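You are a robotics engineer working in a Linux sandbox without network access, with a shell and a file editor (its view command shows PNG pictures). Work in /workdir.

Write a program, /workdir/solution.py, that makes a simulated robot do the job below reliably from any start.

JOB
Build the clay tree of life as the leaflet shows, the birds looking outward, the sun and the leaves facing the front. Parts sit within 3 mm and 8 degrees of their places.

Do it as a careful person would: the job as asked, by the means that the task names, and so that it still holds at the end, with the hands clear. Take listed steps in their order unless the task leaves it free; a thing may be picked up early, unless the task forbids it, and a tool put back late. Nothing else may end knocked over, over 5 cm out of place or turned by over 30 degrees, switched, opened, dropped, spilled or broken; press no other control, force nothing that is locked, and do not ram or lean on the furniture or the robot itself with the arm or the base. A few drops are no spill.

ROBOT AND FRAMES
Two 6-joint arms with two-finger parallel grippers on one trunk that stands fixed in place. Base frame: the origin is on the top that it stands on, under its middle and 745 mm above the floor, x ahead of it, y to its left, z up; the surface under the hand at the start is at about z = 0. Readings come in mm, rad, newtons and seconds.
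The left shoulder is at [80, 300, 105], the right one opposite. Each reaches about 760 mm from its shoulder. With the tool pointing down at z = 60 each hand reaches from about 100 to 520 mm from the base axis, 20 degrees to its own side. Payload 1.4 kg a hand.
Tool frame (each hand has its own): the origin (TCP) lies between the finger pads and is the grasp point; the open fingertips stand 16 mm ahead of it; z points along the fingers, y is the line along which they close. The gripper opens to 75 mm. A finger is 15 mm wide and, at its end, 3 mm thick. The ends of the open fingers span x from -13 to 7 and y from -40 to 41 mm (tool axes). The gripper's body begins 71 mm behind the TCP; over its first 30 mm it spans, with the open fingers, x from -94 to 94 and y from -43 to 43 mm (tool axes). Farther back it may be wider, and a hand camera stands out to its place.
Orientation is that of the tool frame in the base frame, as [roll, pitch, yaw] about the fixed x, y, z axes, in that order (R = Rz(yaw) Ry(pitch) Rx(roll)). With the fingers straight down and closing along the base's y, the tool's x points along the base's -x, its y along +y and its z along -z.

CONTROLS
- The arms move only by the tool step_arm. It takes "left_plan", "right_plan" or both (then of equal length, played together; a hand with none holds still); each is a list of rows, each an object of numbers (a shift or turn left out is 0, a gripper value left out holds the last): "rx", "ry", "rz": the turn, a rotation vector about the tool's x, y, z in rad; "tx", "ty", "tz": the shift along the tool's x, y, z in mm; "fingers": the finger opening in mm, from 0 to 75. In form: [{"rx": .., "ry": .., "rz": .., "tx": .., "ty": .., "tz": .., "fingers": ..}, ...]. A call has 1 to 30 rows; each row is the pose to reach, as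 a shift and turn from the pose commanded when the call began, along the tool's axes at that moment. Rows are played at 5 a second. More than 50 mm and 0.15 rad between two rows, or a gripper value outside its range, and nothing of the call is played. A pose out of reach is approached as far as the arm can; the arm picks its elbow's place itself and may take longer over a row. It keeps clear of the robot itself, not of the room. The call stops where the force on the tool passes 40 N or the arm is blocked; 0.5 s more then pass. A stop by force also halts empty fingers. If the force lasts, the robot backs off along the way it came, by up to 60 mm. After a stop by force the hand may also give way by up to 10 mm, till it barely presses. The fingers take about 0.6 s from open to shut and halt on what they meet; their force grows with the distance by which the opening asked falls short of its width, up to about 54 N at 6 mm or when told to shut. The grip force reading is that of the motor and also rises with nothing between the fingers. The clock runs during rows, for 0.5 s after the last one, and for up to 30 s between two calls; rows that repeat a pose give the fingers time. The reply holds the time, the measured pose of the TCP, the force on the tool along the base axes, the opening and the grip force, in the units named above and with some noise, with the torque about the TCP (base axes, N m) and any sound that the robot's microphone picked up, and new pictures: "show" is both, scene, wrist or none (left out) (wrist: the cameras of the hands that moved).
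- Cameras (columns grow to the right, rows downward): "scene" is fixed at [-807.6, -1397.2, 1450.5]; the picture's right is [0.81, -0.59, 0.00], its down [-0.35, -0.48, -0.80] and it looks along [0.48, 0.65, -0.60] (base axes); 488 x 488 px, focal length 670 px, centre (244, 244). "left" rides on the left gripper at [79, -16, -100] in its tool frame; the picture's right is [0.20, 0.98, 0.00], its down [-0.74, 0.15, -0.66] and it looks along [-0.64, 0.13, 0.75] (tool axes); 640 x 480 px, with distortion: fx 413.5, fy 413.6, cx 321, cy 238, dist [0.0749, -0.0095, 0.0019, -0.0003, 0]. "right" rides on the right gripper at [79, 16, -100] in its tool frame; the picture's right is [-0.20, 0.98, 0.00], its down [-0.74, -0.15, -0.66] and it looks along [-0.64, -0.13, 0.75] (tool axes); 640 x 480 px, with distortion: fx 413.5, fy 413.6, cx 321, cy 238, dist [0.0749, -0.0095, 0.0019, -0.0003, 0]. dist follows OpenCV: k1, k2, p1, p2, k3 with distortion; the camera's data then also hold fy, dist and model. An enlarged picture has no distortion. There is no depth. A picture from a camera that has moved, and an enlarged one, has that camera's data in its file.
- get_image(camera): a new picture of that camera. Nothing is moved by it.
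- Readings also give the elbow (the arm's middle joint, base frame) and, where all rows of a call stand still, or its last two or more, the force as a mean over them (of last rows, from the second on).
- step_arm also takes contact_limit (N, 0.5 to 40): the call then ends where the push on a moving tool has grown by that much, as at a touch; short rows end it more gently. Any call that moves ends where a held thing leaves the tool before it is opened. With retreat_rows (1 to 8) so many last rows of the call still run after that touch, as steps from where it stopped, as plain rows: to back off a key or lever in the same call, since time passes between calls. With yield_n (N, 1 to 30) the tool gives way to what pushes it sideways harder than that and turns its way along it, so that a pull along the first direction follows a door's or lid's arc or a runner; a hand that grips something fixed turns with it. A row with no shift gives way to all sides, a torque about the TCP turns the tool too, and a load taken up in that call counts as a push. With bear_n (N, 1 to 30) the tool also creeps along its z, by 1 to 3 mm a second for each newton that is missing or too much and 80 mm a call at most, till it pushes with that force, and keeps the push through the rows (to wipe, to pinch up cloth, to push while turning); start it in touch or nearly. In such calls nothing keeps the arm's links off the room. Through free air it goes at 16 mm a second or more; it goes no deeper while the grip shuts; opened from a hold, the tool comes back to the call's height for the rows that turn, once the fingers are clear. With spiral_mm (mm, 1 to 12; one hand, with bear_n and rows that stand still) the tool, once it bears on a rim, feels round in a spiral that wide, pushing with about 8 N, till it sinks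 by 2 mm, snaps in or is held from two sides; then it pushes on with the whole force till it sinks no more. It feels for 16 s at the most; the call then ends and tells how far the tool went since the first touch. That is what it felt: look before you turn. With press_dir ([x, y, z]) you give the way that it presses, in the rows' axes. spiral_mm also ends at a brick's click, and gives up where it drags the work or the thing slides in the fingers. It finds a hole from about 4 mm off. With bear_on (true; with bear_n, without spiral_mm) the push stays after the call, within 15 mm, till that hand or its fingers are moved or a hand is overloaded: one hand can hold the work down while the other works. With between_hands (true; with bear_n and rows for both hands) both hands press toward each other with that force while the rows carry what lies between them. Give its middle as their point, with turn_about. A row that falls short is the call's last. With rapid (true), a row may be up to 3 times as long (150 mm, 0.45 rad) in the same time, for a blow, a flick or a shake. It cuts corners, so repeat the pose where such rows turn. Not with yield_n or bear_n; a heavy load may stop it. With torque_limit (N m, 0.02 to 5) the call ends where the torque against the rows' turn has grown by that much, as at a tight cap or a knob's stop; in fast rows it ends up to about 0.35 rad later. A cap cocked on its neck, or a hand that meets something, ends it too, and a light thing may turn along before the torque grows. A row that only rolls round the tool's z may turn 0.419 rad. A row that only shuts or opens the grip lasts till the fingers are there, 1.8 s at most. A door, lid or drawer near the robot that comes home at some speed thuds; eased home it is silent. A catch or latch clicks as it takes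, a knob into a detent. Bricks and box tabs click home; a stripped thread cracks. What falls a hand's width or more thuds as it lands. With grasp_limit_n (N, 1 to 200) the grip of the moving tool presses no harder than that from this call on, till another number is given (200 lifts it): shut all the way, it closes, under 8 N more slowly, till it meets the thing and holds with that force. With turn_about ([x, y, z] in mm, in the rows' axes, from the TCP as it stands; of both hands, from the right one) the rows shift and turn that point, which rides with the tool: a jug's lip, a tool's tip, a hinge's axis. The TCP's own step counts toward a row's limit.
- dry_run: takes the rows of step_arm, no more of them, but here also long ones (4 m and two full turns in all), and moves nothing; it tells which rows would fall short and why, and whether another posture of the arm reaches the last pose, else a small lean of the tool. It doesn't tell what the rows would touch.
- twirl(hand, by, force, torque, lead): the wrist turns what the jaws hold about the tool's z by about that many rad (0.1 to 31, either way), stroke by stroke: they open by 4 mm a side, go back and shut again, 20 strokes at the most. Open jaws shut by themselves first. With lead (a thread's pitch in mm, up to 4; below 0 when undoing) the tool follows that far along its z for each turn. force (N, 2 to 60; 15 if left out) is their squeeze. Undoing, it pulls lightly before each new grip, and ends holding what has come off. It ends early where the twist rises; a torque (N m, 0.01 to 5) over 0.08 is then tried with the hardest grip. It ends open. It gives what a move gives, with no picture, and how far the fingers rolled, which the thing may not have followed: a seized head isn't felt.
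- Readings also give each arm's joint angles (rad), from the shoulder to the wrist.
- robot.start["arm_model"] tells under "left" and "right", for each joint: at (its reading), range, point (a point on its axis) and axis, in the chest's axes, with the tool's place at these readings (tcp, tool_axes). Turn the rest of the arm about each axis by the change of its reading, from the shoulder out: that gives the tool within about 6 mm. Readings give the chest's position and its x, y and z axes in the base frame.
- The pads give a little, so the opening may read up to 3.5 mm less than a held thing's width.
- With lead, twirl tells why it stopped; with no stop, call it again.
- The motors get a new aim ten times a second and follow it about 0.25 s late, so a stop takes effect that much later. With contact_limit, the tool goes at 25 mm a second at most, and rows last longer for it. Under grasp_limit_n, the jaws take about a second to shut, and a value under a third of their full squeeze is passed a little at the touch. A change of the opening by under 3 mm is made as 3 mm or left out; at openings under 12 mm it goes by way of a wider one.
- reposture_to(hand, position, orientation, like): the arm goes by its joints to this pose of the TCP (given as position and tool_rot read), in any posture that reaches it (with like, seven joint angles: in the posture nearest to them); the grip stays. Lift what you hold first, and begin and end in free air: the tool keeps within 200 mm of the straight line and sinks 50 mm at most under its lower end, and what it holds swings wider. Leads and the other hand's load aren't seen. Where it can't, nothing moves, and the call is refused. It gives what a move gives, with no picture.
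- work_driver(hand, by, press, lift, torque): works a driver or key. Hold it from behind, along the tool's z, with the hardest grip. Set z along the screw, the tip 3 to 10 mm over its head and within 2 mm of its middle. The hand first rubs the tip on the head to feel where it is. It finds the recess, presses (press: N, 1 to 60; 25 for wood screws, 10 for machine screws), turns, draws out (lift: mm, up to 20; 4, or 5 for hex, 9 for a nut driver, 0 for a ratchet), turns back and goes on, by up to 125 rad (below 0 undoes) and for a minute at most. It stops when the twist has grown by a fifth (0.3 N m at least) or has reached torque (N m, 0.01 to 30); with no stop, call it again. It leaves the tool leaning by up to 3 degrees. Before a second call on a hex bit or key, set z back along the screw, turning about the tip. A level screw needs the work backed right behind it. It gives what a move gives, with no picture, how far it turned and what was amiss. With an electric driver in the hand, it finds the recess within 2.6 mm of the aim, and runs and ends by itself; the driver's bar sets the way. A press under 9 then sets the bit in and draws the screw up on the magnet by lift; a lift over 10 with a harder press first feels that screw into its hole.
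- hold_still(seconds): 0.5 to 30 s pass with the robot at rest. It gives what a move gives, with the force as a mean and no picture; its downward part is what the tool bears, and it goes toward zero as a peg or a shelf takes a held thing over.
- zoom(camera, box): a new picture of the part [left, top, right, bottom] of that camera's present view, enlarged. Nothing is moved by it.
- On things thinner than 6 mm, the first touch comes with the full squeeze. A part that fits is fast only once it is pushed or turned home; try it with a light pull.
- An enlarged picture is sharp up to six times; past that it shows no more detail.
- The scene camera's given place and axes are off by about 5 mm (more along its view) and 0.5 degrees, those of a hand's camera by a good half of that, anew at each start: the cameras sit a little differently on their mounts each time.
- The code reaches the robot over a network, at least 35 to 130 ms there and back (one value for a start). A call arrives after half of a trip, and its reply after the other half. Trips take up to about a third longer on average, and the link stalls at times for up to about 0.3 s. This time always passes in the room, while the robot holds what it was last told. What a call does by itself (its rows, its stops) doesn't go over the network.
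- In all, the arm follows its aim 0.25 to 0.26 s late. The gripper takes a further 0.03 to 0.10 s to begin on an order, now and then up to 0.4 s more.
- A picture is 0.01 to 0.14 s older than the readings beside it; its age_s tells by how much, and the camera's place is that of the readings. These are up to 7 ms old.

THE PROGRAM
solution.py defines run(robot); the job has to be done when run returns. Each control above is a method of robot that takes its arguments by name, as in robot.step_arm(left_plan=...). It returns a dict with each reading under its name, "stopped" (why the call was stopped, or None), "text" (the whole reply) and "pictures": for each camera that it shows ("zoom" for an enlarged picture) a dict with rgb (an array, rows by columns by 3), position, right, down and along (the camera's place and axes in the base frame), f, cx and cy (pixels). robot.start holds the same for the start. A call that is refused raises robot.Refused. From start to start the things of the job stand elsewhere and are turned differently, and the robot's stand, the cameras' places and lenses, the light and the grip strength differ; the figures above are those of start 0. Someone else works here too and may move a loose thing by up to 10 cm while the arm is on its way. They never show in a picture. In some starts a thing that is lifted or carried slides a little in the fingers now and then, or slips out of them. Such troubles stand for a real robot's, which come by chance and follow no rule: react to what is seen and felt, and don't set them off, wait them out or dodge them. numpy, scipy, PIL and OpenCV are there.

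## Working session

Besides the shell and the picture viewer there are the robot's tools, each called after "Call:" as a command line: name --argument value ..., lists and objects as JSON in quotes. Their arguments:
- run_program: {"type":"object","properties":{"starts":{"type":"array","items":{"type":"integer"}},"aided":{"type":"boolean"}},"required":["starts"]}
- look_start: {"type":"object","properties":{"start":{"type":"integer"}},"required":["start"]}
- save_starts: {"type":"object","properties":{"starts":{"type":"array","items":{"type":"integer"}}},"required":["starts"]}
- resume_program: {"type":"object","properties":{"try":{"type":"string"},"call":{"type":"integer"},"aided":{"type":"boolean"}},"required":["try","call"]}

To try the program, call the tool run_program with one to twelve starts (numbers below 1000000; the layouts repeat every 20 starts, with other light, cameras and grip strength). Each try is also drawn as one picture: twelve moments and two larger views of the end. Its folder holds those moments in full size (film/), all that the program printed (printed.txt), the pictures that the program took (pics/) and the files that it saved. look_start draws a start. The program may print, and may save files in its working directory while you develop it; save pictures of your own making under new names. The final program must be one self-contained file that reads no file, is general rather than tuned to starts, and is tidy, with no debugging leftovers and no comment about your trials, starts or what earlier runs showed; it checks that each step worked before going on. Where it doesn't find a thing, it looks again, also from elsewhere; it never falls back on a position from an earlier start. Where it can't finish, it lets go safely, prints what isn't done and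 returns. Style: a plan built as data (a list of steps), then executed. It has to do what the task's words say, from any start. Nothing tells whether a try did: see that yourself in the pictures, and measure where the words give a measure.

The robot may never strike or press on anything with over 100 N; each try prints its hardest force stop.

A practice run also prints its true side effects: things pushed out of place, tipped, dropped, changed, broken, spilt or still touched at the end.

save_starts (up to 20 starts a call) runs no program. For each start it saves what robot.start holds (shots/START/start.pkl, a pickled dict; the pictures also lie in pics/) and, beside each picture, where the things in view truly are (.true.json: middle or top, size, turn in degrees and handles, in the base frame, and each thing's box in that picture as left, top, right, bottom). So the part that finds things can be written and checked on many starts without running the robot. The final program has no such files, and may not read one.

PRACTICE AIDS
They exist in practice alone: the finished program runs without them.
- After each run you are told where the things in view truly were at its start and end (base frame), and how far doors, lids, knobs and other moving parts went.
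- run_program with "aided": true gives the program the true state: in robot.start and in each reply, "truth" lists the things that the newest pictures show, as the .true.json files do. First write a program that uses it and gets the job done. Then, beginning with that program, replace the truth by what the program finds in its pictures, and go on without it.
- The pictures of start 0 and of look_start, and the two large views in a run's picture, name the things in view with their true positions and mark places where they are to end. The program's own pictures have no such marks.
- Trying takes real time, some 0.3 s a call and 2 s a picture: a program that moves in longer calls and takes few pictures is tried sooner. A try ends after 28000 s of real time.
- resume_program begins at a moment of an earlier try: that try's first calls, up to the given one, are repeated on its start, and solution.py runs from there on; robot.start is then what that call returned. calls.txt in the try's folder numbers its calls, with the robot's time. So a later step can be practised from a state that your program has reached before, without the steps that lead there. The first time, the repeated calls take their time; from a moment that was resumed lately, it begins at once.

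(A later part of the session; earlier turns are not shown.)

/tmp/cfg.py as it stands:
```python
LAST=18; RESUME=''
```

View /tmp/m.png

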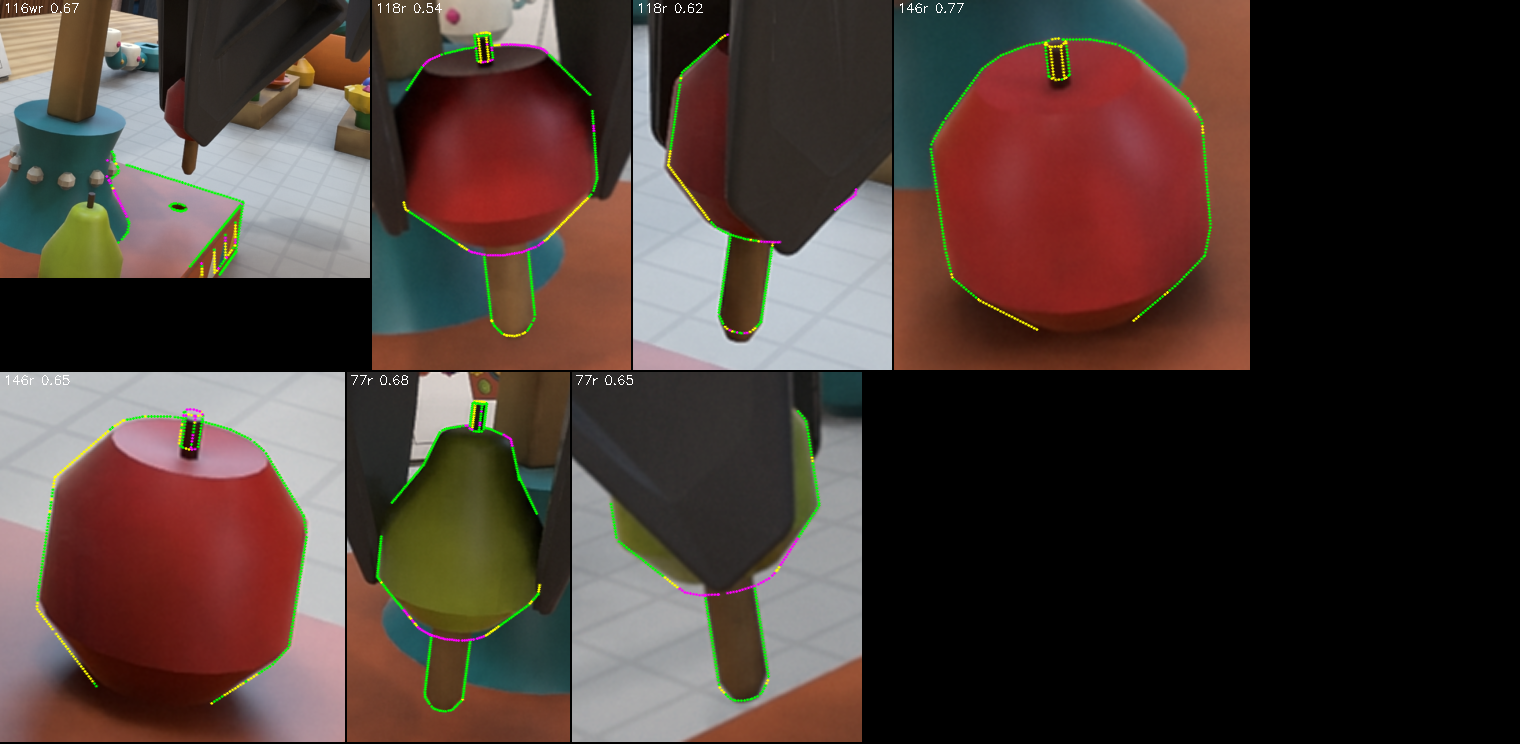

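```bash
cd /workdir && wc -l src/*.py && cat dev/go.sh dev/build.sh dev/x_go.py dev/hooks.py
```

```text
  112 src/a_geometry.py
  135 src/b_mesh.py
   96 src/c_models.py
  267 src/d_vision.py
   65 src/d_zgrid.py
  316 src/e_arm.py
  186 src/f_room.py
   51 src/g_plan.py
  116 src/h_carry.py
  191 src/i_find.py
  176 src/j_work.py
   53 src/k_job.py
 1764 total
#!/bin/sh
# go.sh LAST [RUN/state_N.pkl]
cd /workdir; echo "LAST=$1; RESUME='$2'" > /tmp/cfg.py; dev/build.sh /tmp/cfg.py ${X:-dev/x_go.py}
#!/bin/sh
# build.sh [experiment.py] : with an experiment the dev hooks are added
cd /workdir
if [ -n "$1" ]; then cat src/*.py dev/hooks.py "$@" > solution.py; else cat src/*.py > solution.py; fi
python3 -m py_compile solution.py
def run(robot):
    robot=Counting(robot)
    try:
        if RESUME: job=load_state('/workdir/runs/'+RESUME,robot)
        else:
            job=Job(robot)
            for a in job.room.arms: a.anchor()
            job.survey(); save_state(job,'0')
        for n,step in enumerate(PLAN[:LAST]):
            if step.name not in job.built:
                note('STEP',step.name); job.carry_out(step); save_state(job,str(n+1))
    except Exception: note(traceback.format_exc()); print(traceback.format_exc()[-600:])
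    flush()


# ======== dev hooks (never in the final program)
import pickle, time, traceback, io, glob, os
TIMES=Counter(); LOG=[]; CALLS=[0]; T0=time.time()
class Counting:
    def __init__(s,robot): s.r=robot; s.start=robot.start; s.Refused=robot.Refused
    def __getattr__(s,name):
        if name.startswith('__'): raise AttributeError(name)
        f=getattr(s.r,name)
        def call(**kw):
            CALLS[0]+=1; t0=time.time(); r=f(**kw); s.clock=r.get('clock'); TIMES[name]+=time.time()-t0
            for t in r.get('truth') or []:
                key=(t['name'],); now=(tuple(t.get('centre',())),t.get('yaw'),t.get('tilt'))
                if now not in TRUTH.setdefault(key,[])[-2:] and 'centre' in t: TRUTH[key].append(now); _truth.append(f"[{CALLS[0]}] {t['name']} {now}")
            extra=[l for l in r['text'].split('\n') if not l.startswith(('clock','left','right','chest','picture','truth'))]
            if name not in('get_image','zoom') and extra: note('text',name,extra)
            return r
        return call
_txt=[]; TRUTH={}; _truth=[]
def note(*a):
    f=lambda x: np.array2string(x,precision=1,suppress_small=True,max_line_width=200,separator=' ').replace('[ ','[').replace('  ',' ') if isinstance(x,np.ndarray) else f'{x:.2f}' if isinstance(x,(float,np.floating)) else str(x)
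    _txt.append(f'[{CALLS[0]}] '+' '.join(map(f,a)))
def flush():
    open('truth.txt','w').write('\n'.join(_truth)+'\n')
    open('log.txt','w').write('\n'.join(_txt)+'\n'); pickle.dump(LOG,open('log.pkl','wb'))
_placed=Arm.placed
def placed(self,data):
    p=_placed(self,data); p.call=CALLS[0]
    LOG.append(dict(t='pic',call=CALLS[0],side=self.side,data={k:v for k,v in data.items() if k!='rgb'},p=p.camera.p,R=p.camera.R,tp=self.pose.p,tR=self.pose.R,gap=self.gap,motors=self.motors,play=self.play,cmd=self.chain.solve(self.command,self.motors)[0]))
    return p
Arm.placed=placed
_name=lambda s:next((k for k,v in SHAPES.items() if v is s),None) or next((('hand',g,sd) for sd in(1,-1) for g in range(80) if (g,sd) in _hands and _hands[g,sd] is s),None)
_hands={}; _hs=hand_shape
def hand_shape(g,sd): _hands[int(g),sd]=_hs(g,sd); return _hands[int(g),sd]
_pp=lambda P:(P.p,P.R)
_fit=Fit.__init__; QUIET=[False]
def fit_init(self,pictures,shape,guess,spread,others=(),search=4.0,focus=WHOLE):
    _fit(self,pictures,shape,guess,spread,others,search,focus)
    LOG.append(dict(t='fit',call=CALLS[0],kind=_name(shape),pics=[(getattr(p,'call',None),_pp(p.camera),[(_name(s),_pp(q)) for s,q in p.hands]) for p in pictures],guess=_pp(guess),pose=_pp(self.pose),spread=spread,search=search,focus=focus,score=self.score,scores=self.scores,others=[(_name(s),_pp(q)) for s,q in others],quiet=QUIET[0]))
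    if not QUIET[0]: note(f' fit#{len(LOG)-1}',_name(shape),'/'.join(f'{s:.2f}' for s in self.scores),'d',self.pose(focus[0])-guess(focus[0]),np.degrees(turn_vector(self.pose.R@guess.R.T)))
Fit.__init__=fit_init
def after(cls,name,what):
    f=getattr(cls,name)
    def g(self,*a,**k):
        r=f(self,*a,**k); note(*what(self,r,*a,**k)); return r
    setattr(cls,name,g)
after(Arm,'inch',lambda s,r,g,*a,**k:('  inch',s.side,'off',r,'deg',float(s.pose.angle_to(g)),'F',np.array(s.reply[s.side+'_force'])))
after(Arm,'set_fingers',lambda s,r,o,**k:('  fingers',o,'gap',s.gap,'force',s.reply[s.side+'_grip_force']))
after(Placing,'sight',lambda s,r,*a:(' SIGHT xy',s.standing.p[:2],'over',s.standing.p[2]-s.seat.rise,'lean',np.degrees(s.standing.up[:2]),'yaw',s.standing.yaw,'offsets',*s.offsets.values(),'gap',s.arm.gap))
def _rel(s): return s.seat.pose().inverse()*s.thing.pose
after(Placing,'check',lambda s,r:(' CHECK',_rel(s).p,'lean',np.degrees(_rel(s).up[:2]),'yaw',_rel(s).yaw))
after(Arm,'sweep',lambda s,r,P,*a:('  sweep',s.side,len(P),'off',s.pose.p-s.tool_at(P[-1]).p))
after(Placing,'arrive',lambda s,r:(' watcher at',s.watcher.pose(s.watcher.calibration.mount.p)-s.mouth,'own',s.arm.pose(s.arm.calibration.mount.p)-s.mouth))
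_take=take
def take(room,c):
    yw=lambda g:round(np.degrees(np.arctan2(-g.R[0,1],g.R[1,1]))); g=c.thing.pose*c.grasp
    note('TAKE',c.thing.kind,c.thing.pose.p,c.arm.side,'yaw',yw(g),'->',yw(c.arm.tool_at(c.arrival)),'pitch',round(np.degrees(np.arccos(-c.grasp.up[2]))),'cost',c.cost); _take(room,c)
_survey=Job.survey
def survey(self,*a,**k):
    QUIET[0]=True
    try: return _survey(self,*a,**k)
    finally:
        QUIET[0]=False
        for t in self.room.things:
            if t not in self.built.values() or t.kind=='trunk': note('  found',t.kind,t.pose.p,'yaw',t.pose.yaw,'tilt',t.pose.tilt)
        note('area',self.room.area)
Job.survey=survey
class _P(pickle.Pickler):
    def persistent_id(s,o):
        if isinstance(o,Counting): return 'robot'
        if isinstance(o,type) and globals().get(o.__name__) is o and o.__module__==Job.__module__: return o.__name__
        if isinstance(o,np.ndarray) and o.ndim==3 and o.dtype==np.uint8: return 'rgb'
def save_state(job,name):
    with open(f'state_{name}.pkl','wb') as f: _P(f).dump((CALLS[0],job))
    note('STATE',name,'call',CALLS[0],'real',round(time.time()-T0),'cpu',round(time.process_time()),{k:round(v) for k,v in TIMES.items()}); flush()
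def load_state(path,robot):
    u=pickle.Unpickler
    class U(u):
        def persistent_load(s,k): return robot if k=='robot' else np.zeros((480,640,3),np.uint8) if k=='rgb' else globals()[k]
    CALLS[0],job=U(open(path,'rb')).load(); return job
```

```bash
cd /workdir && cat src/a_geometry.py src/e_arm.py
```

```text
from collections import Counter, namedtuple
from copy import copy
from functools import cached_property, lru_cache
from itertools import islice, product

import cv2
import numpy as np
from scipy.optimize import least_squares
from scipy.spatial import cKDTree
from scipy.spatial.distance import cdist
from scipy.spatial.transform import Rotation

# --------------------------------------------------------------------------- geometry

X, Y, Z = np.eye(3)


def length(v):
    return np.linalg.norm(v, axis=-1)


def unit(v):
    v = np.asarray(v, float)
    return v / np.maximum(length(v)[..., None], 1e-12)


def turn(vector):
    """Rotation matrix of a rotation vector, or of each of many."""
    return Rotation.from_rotvec(np.array(vector, float)).as_matrix()


def turn_vector(matrix):
    return Rotation.from_matrix(np.array(matrix)).as_rotvec()


def about(axis, degrees):
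    return turn(np.multiply.outer(np.radians(degrees), axis))


def turn_onto(a, b):
    """The shortest rotation that takes direction a to direction b."""
    axis = np.cross(a, b)
    return turn(unit(axis) * np.arctan2(length(axis), np.dot(a, b)))


def angle_between(a, b):
    return np.degrees(np.arccos(np.clip((unit(a) * unit(b)).sum(-1), -1, 1)))


def wrap(value, period):
    return (value + period / 2) % period - period / 2


def rotated(matrix, vector):
    return (matrix @ np.asarray(vector, float)[..., None])[..., 0]


def combinations(*values):
    """One array for each list of values, which together run through all their combinations."""
    return np.array(list(product(*values)), float).T


class Pose:
    """A rigid transform, or many of them: position p (mm) and rotation matrix R."""

    def __init__(self, p=(0, 0, 0), R=np.eye(3)):
        self.p, self.R = np.array(p, float), np.array(R, float)

    @classmethod
    def from_axes(cls, p, axes):
        return cls(p, Rotation.from_matrix(np.transpose(axes)).as_matrix())

    def __mul__(self, other):
        return Pose(self.p + rotated(self.R, other.p), self.R @ other.R)

    def __call__(self, points):
        points = np.asarray(points, float)
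        return points @ self.R.swapaxes(-1, -2) + (self.p[:, None] if self.p.ndim == points.ndim == 2 else self.p)

    def __getitem__(self, index):
        return Pose(self.p[index], np.broadcast_to(self.R, self.p.shape + (3,))[index])

    def inverse(self):
        back = self.R.swapaxes(-1, -2)
        return Pose(-rotated(back, self.p), back)

    def shifted(self, by):
        return Pose(self.p + by, self.R)

    def turned(self, matrix, pivot):
        return Pose(pivot + rotated(matrix, self.p - pivot), matrix @ self.R)

    def towards(self, other, shares):
        return Pose(self.p + np.multiply.outer(shares, other.p - self.p),
                    turn(np.multiply.outer(shares, turn_vector(other.R @ self.R.T))) @ self.R)

    def angle_to(self, other):
        return np.degrees(length(turn_vector(other.R @ self.R.swapaxes(-1, -2))))

    @property
    def up(self):
        return self.R[..., 2]

    @property
    def yaw(self):
        return np.degrees(np.arctan2(self.R[1, 0] - self.R[0, 1], self.R[0, 0] + self.R[1, 1]))

    @property
    def tilt(self):
        return angle_between(self.up, Z)


# --------------------------------------------------------------------------- the arms

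JOINTS = [0, 1, 3, 4, 5, 6]                                   # the third reading is of a fixed joint
FRICTION = np.array([6.5, 3.5, 17.5, 13, 11.5, 12]) * 1e-3    # rad by which each joint trails its command,
LOAD_FRICTION = np.array([0, 2.1, 0, 0, 0, 0]) * 1e-3         # and more for each N m that it bears
BACKLASH = np.array([1.5, .5, .2, .3, .8, .4]) * 1e-3         # rad by which each link trails its motor
SAG = np.array([0, 1.2, 1, 10, 10, 0]) * 1e-3                 # rad by which each link gives to 1 N m
DROOP = np.array([0, 3, 4.5, 11, 12, 0]) * 1e-10              # rad for each mm^3 of clay held and mm of its lever
MASSES = np.array([1.4, 1.0, .45, .4, .8])
JOINT_MARGIN = .06
OPEN = 75.0


class Setback(Exception):
    """A step went wrong in a way that a new attempt may mend."""


def hand_turn(yaw, pitch, roll=0):
    """The tool pointing down, then leaning by pitch with its fingertips toward yaw, and sideways by roll."""
    return about(Z, yaw) @ about(-Y, pitch) @ about(X, roll + 0 * yaw) @ np.diag([-1., 1, -1])


# A finger's sections: the place along the tool's z, where it begins and ends along x, and its thickness.
FINGER = np.array([(-60, -94, 7, 23), (-47, -94, 7, 20), (-33, -50, 7, 14.9), (-15, -29.2, 7, 7.2), (1, -18.2, 7, 4),
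                   (15.5, -5.3, 5.4, 2.9)])


@lru_cache(None)
def hand_shape(gap, side):
    """The gripper as a camera sees it."""
    def finger(sign):
        rings = [[(x, sign * (gap / 2 + y), z) for x, y in [(front, 0), (front, thick), (back, thick), (back, 0)][::sign]]
                 for z, back, front, thick in FINGER]
        return skin([[np.mean(rings[0], 0)] * 4] + rings + [[np.mean(rings[-1], 0)] * 4], 'dark')

    rails, faces, paint = block('dark', [(0, 0, 0, -84), (52, 45, 0, -84), (52, 45, 0, -58), (0, 0, 0, -58)])
    return Shape(finger(1), finger(-1), (rails - 43 * X, faces, paint),
                 lathe('dark', 8, [(0, -240), (34, -240), (34, -84), (0, -84)], -44 * X),
                 knob('dark', (88, -18 * side, -110), 19))


@lru_cache(None)
def hand_spheres(gap, side):
    """Spheres (x, y, z, radius) that fill the gripper and its camera."""
    spheres = []
    for z in (14.5, 10.5, 6, 1, -5, -12, -20, -29, -39, -51):
        back, front, thick = (np.interp(z, FINGER[:, 0], column) for column in FINGER.T[1:])
        row = np.linspace(back + thick / 2, front - thick / 2, int((front - back) / max(thick, 5)) + 2)
        spheres += [(x, sign * (gap + thick) / 2, z, thick / 2) for x in row for sign in (1, -1)]
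    spheres += [(x, y, -71, 13) for x in (-84, -64, -44, -24, -4) for y in (-34, -17, 0, 17, 34)]
    spheres += [(-44, 0, z, 30) for z in (-100, -125, -150)] + [(-80, 0, -95, 18), (86, -17 * side, -108, 20)]
    spheres += [(x, -side * (x + 44) / 7.6, -114, 7) for x in (-5, 10, 25, 40, 55)]
    return np.array(spheres)


class Chain:
    """An arm's kinematics as the robot tells them, for many postures at once."""

    def __init__(self, model, chest):
        self.rest = np.array(model['at'])[JOINTS]
        self.low, self.high = np.array(model['range'])[JOINTS].T
        self.pivots = chest(np.array(model['point'])[JOINTS])
        self.axes = unit(np.array(model['axis'])[JOINTS]) @ chest.R.T
        self.tool = chest * Pose.from_axes(model['tcp'], model['tool_axes'])
        self.cross = np.cross(np.eye(3), self.axes[:, None])

    def forward(self, q):
        """The tool's pose, and a point on each joint's axis with that axis."""
        change = (np.asarray(q) - self.rest)[..., None, None]
        turns = np.eye(3) + np.sin(change) * self.cross + (1 - np.cos(change)) * (self.cross @ self.cross)
        link, pivots, axes = Pose(np.zeros(np.shape(q)[:-1] + (3,))), [], []
        for j, (pivot, axis) in enumerate(zip(self.pivots, self.axes)):
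            link = link * Pose(pivot - turns[..., j, :, :] @ pivot, turns[..., j, :, :])
            pivots.append(link.p + link.R @ pivot)
            axes.append(link.R @ axis)
        return link * self.tool, np.stack(pivots, -2), np.stack(axes, -2)

    def load(self, q):
        """The torque of the arm's own weight at each joint, N m."""
        tool, pivots, axes = self.forward(q)
        centres = np.concatenate([(pivots[..., 1:4, :] + pivots[..., 2:5, :]) / 2, pivots[..., 4:5, :],
                                  tool([-30, 0, -110])[..., None, :]], -2)
        borne = np.triu(np.ones((6, 5)), -1) * MASSES
        moment = borne @ centres - borne.sum(1)[:, None] * pivots
        return 9.81e-3 * (np.cross(moment, -Z) * axes).sum(-1)

    def solve(self, goal, near=None, margin=0.0):
        """Joint angles for tool poses, and by how much each is missed (mm, or 1/200 rad)."""
        if near is None:
            towards = goal.p - 130 * goal.up - self.pivots[0]
            swing = np.arctan2(towards[..., 1], towards[..., 0])
            twist = np.arctan2(-goal.R[..., 0, 1], goal.R[..., 1, 1])
            near = self.rest + np.multiply.outer(swing, np.eye(6)[0] * self.axes[0, 2]) + np.multiply.outer(
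                wrap(twist - swing, 2 * np.pi), np.eye(6)[5] * self.axes[5, 2])
        q = np.clip(near + 0 * goal.p[..., :1], self.low + margin, self.high - margin)
        for damping in (900, 400, 100, 25, 25, 9, 9, 4, 4, 1, 1, 1, 1, 1):
            tool, pivots, axes = self.forward(q)
            error = np.concatenate([goal.p - tool.p, 200 * turn_vector(goal.R @ tool.R.swapaxes(-1, -2))], -1)
            if length(error).max() < .002:
                break
            slopes = np.concatenate([np.cross(axes, tool.p[..., None, :] - pivots), 200 * axes], -1)
            normal = slopes @ slopes.swapaxes(-1, -2) + damping * np.eye(6)
            step = np.linalg.solve(normal, slopes @ error[..., None])[..., 0]
            step /= np.maximum(np.abs(step).max(-1, keepdims=True) / .5, 1)
            q = np.clip(q + step, self.low + margin, self.high - margin)
        return q, length(error)


class Calibration:
    """Where links and hand camera truly are, in the frame of the mat's grid, for given motor angles."""

    SPREAD = np.r_[[.03] * 6, [.4] * 3, [.006] * 3, [.001, .0005, .001, .003, .003, .001], [15] * 3, .02, .02, .5]

    def __init__(self, chain, mount):
        self.chain, self.told_mount, self.seen_mount, self.samples = chain, mount, mount, []
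        self.use(np.zeros(len(self.SPREAD)))

    def use(self, values):
        self.values = values
        self.offsets, shift, twist, sag, place, lean = np.split(values * self.SPREAD, [6, 9, 12, 18, 21])
        self.sag = SAG + sag
        self.mount = Pose(shift, turn(twist)) * self.seen_mount
        self.base = Pose(place).turned(turn(lean), self.chain.tool.p)

    def links(self, motors, play):
        return motors + self.offsets + self.sag * self.chain.load(motors) - BACKLASH * play

    def motors(self, links, play):
        return links - self.offsets - self.sag * self.chain.load(links - self.offsets) + BACKLASH * play

    def camera(self, motors, play):
        return self.base * self.chain.forward(self.links(motors, play))[0] * self.mount

    def errors(self):
        motors, play, places, turns = (np.array(column) for column in zip(*self.samples))
        camera = self.camera(motors, play)
        shift = places - camera.p
        return np.c_[wrap(shift[:, :2], GRID), shift[:, 2], turn_vector(turns @ camera.R.swapaxes(-1, -2))]

    def fit(self, across=1.0):
        def misfit(values):
            self.use(values)
            return np.r_[(self.errors() * [across / .7, across / .7, 1 / .7, 330, 330, 330]).ravel(), values]

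        self.use(least_squares(misfit, self.values, loss='soft_l1', max_nfev=15).x)

    def slide(self, by):
        self.use(self.values + np.r_[np.zeros(18), by, np.zeros(4)] / self.SPREAD)

    def find_mount(self, pictures, side):
        """Where the camera sits on the hand, from where the open fingertips show in its pictures."""
        pictures = [Picture(p.rgb, p.focal, p.centre, self.told_mount) for p in pictures]
        fingers = Fit(pictures, hand_shape(OPEN, side), Pose(), (3, 3, 3, .2, .2, .2), search=9, focus=(np.zeros(3), 50))
        self.seen_mount = fingers.pose.inverse() * self.told_mount

    def first_fit(self):
        """The grid tells places only to within a square: fit heights and turns first, then find its phase."""
        self.fit(across=0)
        self.slide(np.angle(np.exp(2j * np.pi * self.errors()[:, :2] / GRID).sum(0)) * GRID / (2 * np.pi))
        self.fit()


class Arm:
    """One arm with its gripper and camera. Postures are true link angles, poses are in the mat's frame."""

    def __init__(self, robot, side):
        self.robot, self.side, self.sign, start = robot, side, 1 if side == 'left' else -1, robot.start
        self.chain = Chain(start['arm_model'][side], Pose.from_axes(start['chest position'], start['chest axes']))
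        self.motors, self.play, self.bias = self.chain.rest, np.zeros(6), np.zeros(6)
        self.read(start)
        self.command = self.told
        self.lens = start['pictures'][side]
        self.calibration = Calibration(self.chain, self.told.inverse() * camera_of(self.lens))
        self.held = None

    def read(self, reply):
        self.reply, self.gap = reply, reply[f'{self.side}_finger_gap']
        self.told = Pose(reply[f'{self.side}_position'],
                         Rotation.from_euler('xyz', reply[f'{self.side}_tool_rot']).as_matrix())
        self.motors = self.chain.solve(self.told, np.array(reply[f'{self.side}_joint angles'])[JOINTS])[0]

    @property
    def posture(self):
        return self.calibration.links(self.motors, self.play)

    @property
    def pose(self):
        return self.tool_at(self.posture)

    def tool_at(self, posture):
        return self.calibration.base * self.chain.forward(posture)[0]

    def solve(self, goal, near=None, margin=JOINT_MARGIN):
        return self.chain.solve(self.calibration.base.inverse() * goal, near, margin)

    def between(self, a, b):
        """Postures from a to b, a brisk row apart."""
        path = self.tool_at(np.linspace(a, b, 5))
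        count = max(length(np.diff(path.p, axis=0)).sum() / 22, np.abs(b - a).max() / .08, 1)
        return np.linspace(a, b, int(np.ceil(count)) + 1)[1:]

    def anchor(self):
        """Command a pose outright, so that later rows count from a pose that is known."""
        self.command = self.told
        self.read(self.robot.reposture_to(
            hand=self.side, position=self.command.p.tolist(), like=list(self.reply[f'{self.side}_joint angles']),
            orientation=Rotation.from_matrix(self.command.R).as_euler('xyz').tolist()))

    def send(self, poses, fingers=None, **options):
        """One call of rows to poses in the robot's own frame."""
        steps = self.command.inverse() * poses
        rows = [dict(zip(('tx', 'ty', 'tz', 'rx', 'ry', 'rz'), row))
                for row in np.c_[steps.p, turn_vector(steps.R)].tolist()]
        if fingers is not None:
            rows = [dict(row, fingers=float(fingers)) for row in rows]
        self.read(self.robot.step_arm(**{f'{self.side}_plan': rows}, **options))
        self.command = poses[-1]
        if self.reply['stopped']:
            self.command = self.told
            raise Setback(f"the {self.side} arm stopped: {self.reply['stopped']}")
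        if any(words in self.reply['text'] for words in ('out of reach', "robot's body")):
            self.command = self.told
            raise Setback(f'the {self.side} arm fell short of its aim')

    def run_through(self, commands, fingers=None):
        """Command motor angles row by row, with more rows where a step would be too long."""
        commands = np.vstack([self.chain.solve(self.command, self.motors)[0], commands])
        commands = np.clip(commands, self.chain.low + .003, self.chain.high - .003)
        poses = self.chain.forward(commands)[0]
        parts = np.ceil(np.maximum(length(np.diff(poses.p, axis=0)) / 46, poses[:-1].angle_to(poses[1:]) / 8) + 1e-9)
        rows = np.vstack([np.linspace(a, b, int(n) + 1)[1:] for a, b, n in zip(commands, commands[1:], parts)])
        for chunk in np.array_split(rows, -(-len(rows) // 30)):
            self.send(self.chain.forward(chunk)[0], fingers)

    def friction(self):
        return FRICTION + LOAD_FRICTION * np.abs(self.chain.load(self.motors))

    def trim(self, postures):
        """What to add to the motors' aims: what was learnt of their errors, and a lead against the load in the hand."""
        if not self.held:
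            return self.bias
        tool, pivots, axes = self.chain.forward(postures)
        levers = (np.cross(tool.p[..., None, :] - pivots, -Z) * axes).sum(-1)
        return self.bias - DROOP * self.held.shape.volume * levers

    def plays_along(self, postures):
        """Which side of its backlash each joint is on at each of some postures, passed one after the other."""
        plays, last = [self.play], self.posture
        for posture in postures:
            moved = np.abs(posture - last) > 6e-4
            plays.append(np.where(moved, np.sign(posture - last), plays[-1]))
            last = np.where(moved, posture, last)
        return np.array(plays[1:])

    def sweep(self, postures, fingers=None):
        """A brisk move through postures, the commands leading by what friction will hold back."""
        plays = self.plays_along(postures)
        aims = self.calibration.motors(postures, plays) + self.trim(postures)
        lead = plays * self.friction()
        self.run_through(np.vstack([aims + lead, aims[-1] + lead[-1], aims[-1] + lead[-1], aims[-1]]), fingers)
        self.play = plays[-1]

    def inch(self, goal, pace=2.5, learn=True):
        """A slow straight move in small surges, which keep the joints from sticking; returns how far it is off."""
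        start = self.pose
        count = int(np.ceil(max(length(goal.p - start.p), 2 * start.angle_to(goal)) / (4 * pace) + 1e-9))
        postures, miss = self.solve(start.towards(goal, np.arange(1, count + 1) / count), self.posture, 0)
        if miss.max() > 2:
            raise Setback(f'the {self.side} arm cannot reach that far')
        plays = self.plays_along(postures)
        aims = self.calibration.motors(postures, plays)
        surge = np.where(plays == 0, 1, plays) * self.friction()
        line = aims + self.trim(postures)
        beats = [(aim, push * 1.25) for aim, push in zip(line, surge)] + [(line[-1], surge[-1] * k) for k in (1.25, 1.1)]
        self.run_through([aim + sign * push for aim, push in beats for sign in (1, 1, -1, -1)] + [line[-1]])
        self.play = plays[-1]
        if learn:
            self.bias = np.clip(self.bias + .45 * (aims[-1] - self.motors), -.04, .04)
        return self.pose.p - goal.p

    def settle(self, goal, within, pace=2.5):
        """Go straight to a pose in free air, and try again while it is missed by more than within (mm, or x, y, z)."""
        for _ in range(3):
            if length(self.inch(goal, pace) / within) < 1:
                return

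    def set_fingers(self, opening, **options):
        self.send(Pose([self.command.p] * 3, [self.command.R] * 3), opening, **options)

    def release(self, opening):
        """Let what is held rest where it is, and open the fingers."""
        self.held = None
        self.run_through([self.motors + self.bias] * 3, opening)

    def placed(self, data):
        """A picture of this hand's camera, at the camera's true place."""
        told = camera_of(data) * self.calibration.told_mount.inverse()
        self.motors = self.chain.solve(told, self.motors)[0]
        picture = Picture.of(data, self.calibration.camera(self.motors, self.play))
        picture.hands = [(hand_shape(round(self.gap), self.sign), self.calibration.mount.inverse())]
        return picture

    def look(self):
        return self.placed(self.robot.get_image(camera=self.side)['pictures'][self.side])

    def look_at(self, points, most=4.0):
        """An enlarged picture of the part of the view that holds some points."""
        lens, size = self.lens, np.array(self.lens['rgb'].shape[1::-1])
        local = (self.pose * self.calibration.mount).inverse()(points)
        uv = [lens['cx'], lens['cy']] + lens['f'] * local[:, :2] / np.maximum(local[:, 2:], 1)
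        span = size * np.clip((np.ptp(uv, axis=0) / size).max(), 1 / most, .98)
        corner = np.clip((uv.min(0) + uv.max(0) - span) / 2, 0, size - span)
        box = np.r_[corner, corner + span].astype(int).tolist()
        return self.placed(self.robot.zoom(camera=self.side, box=box)['pictures']['zoom'])
```

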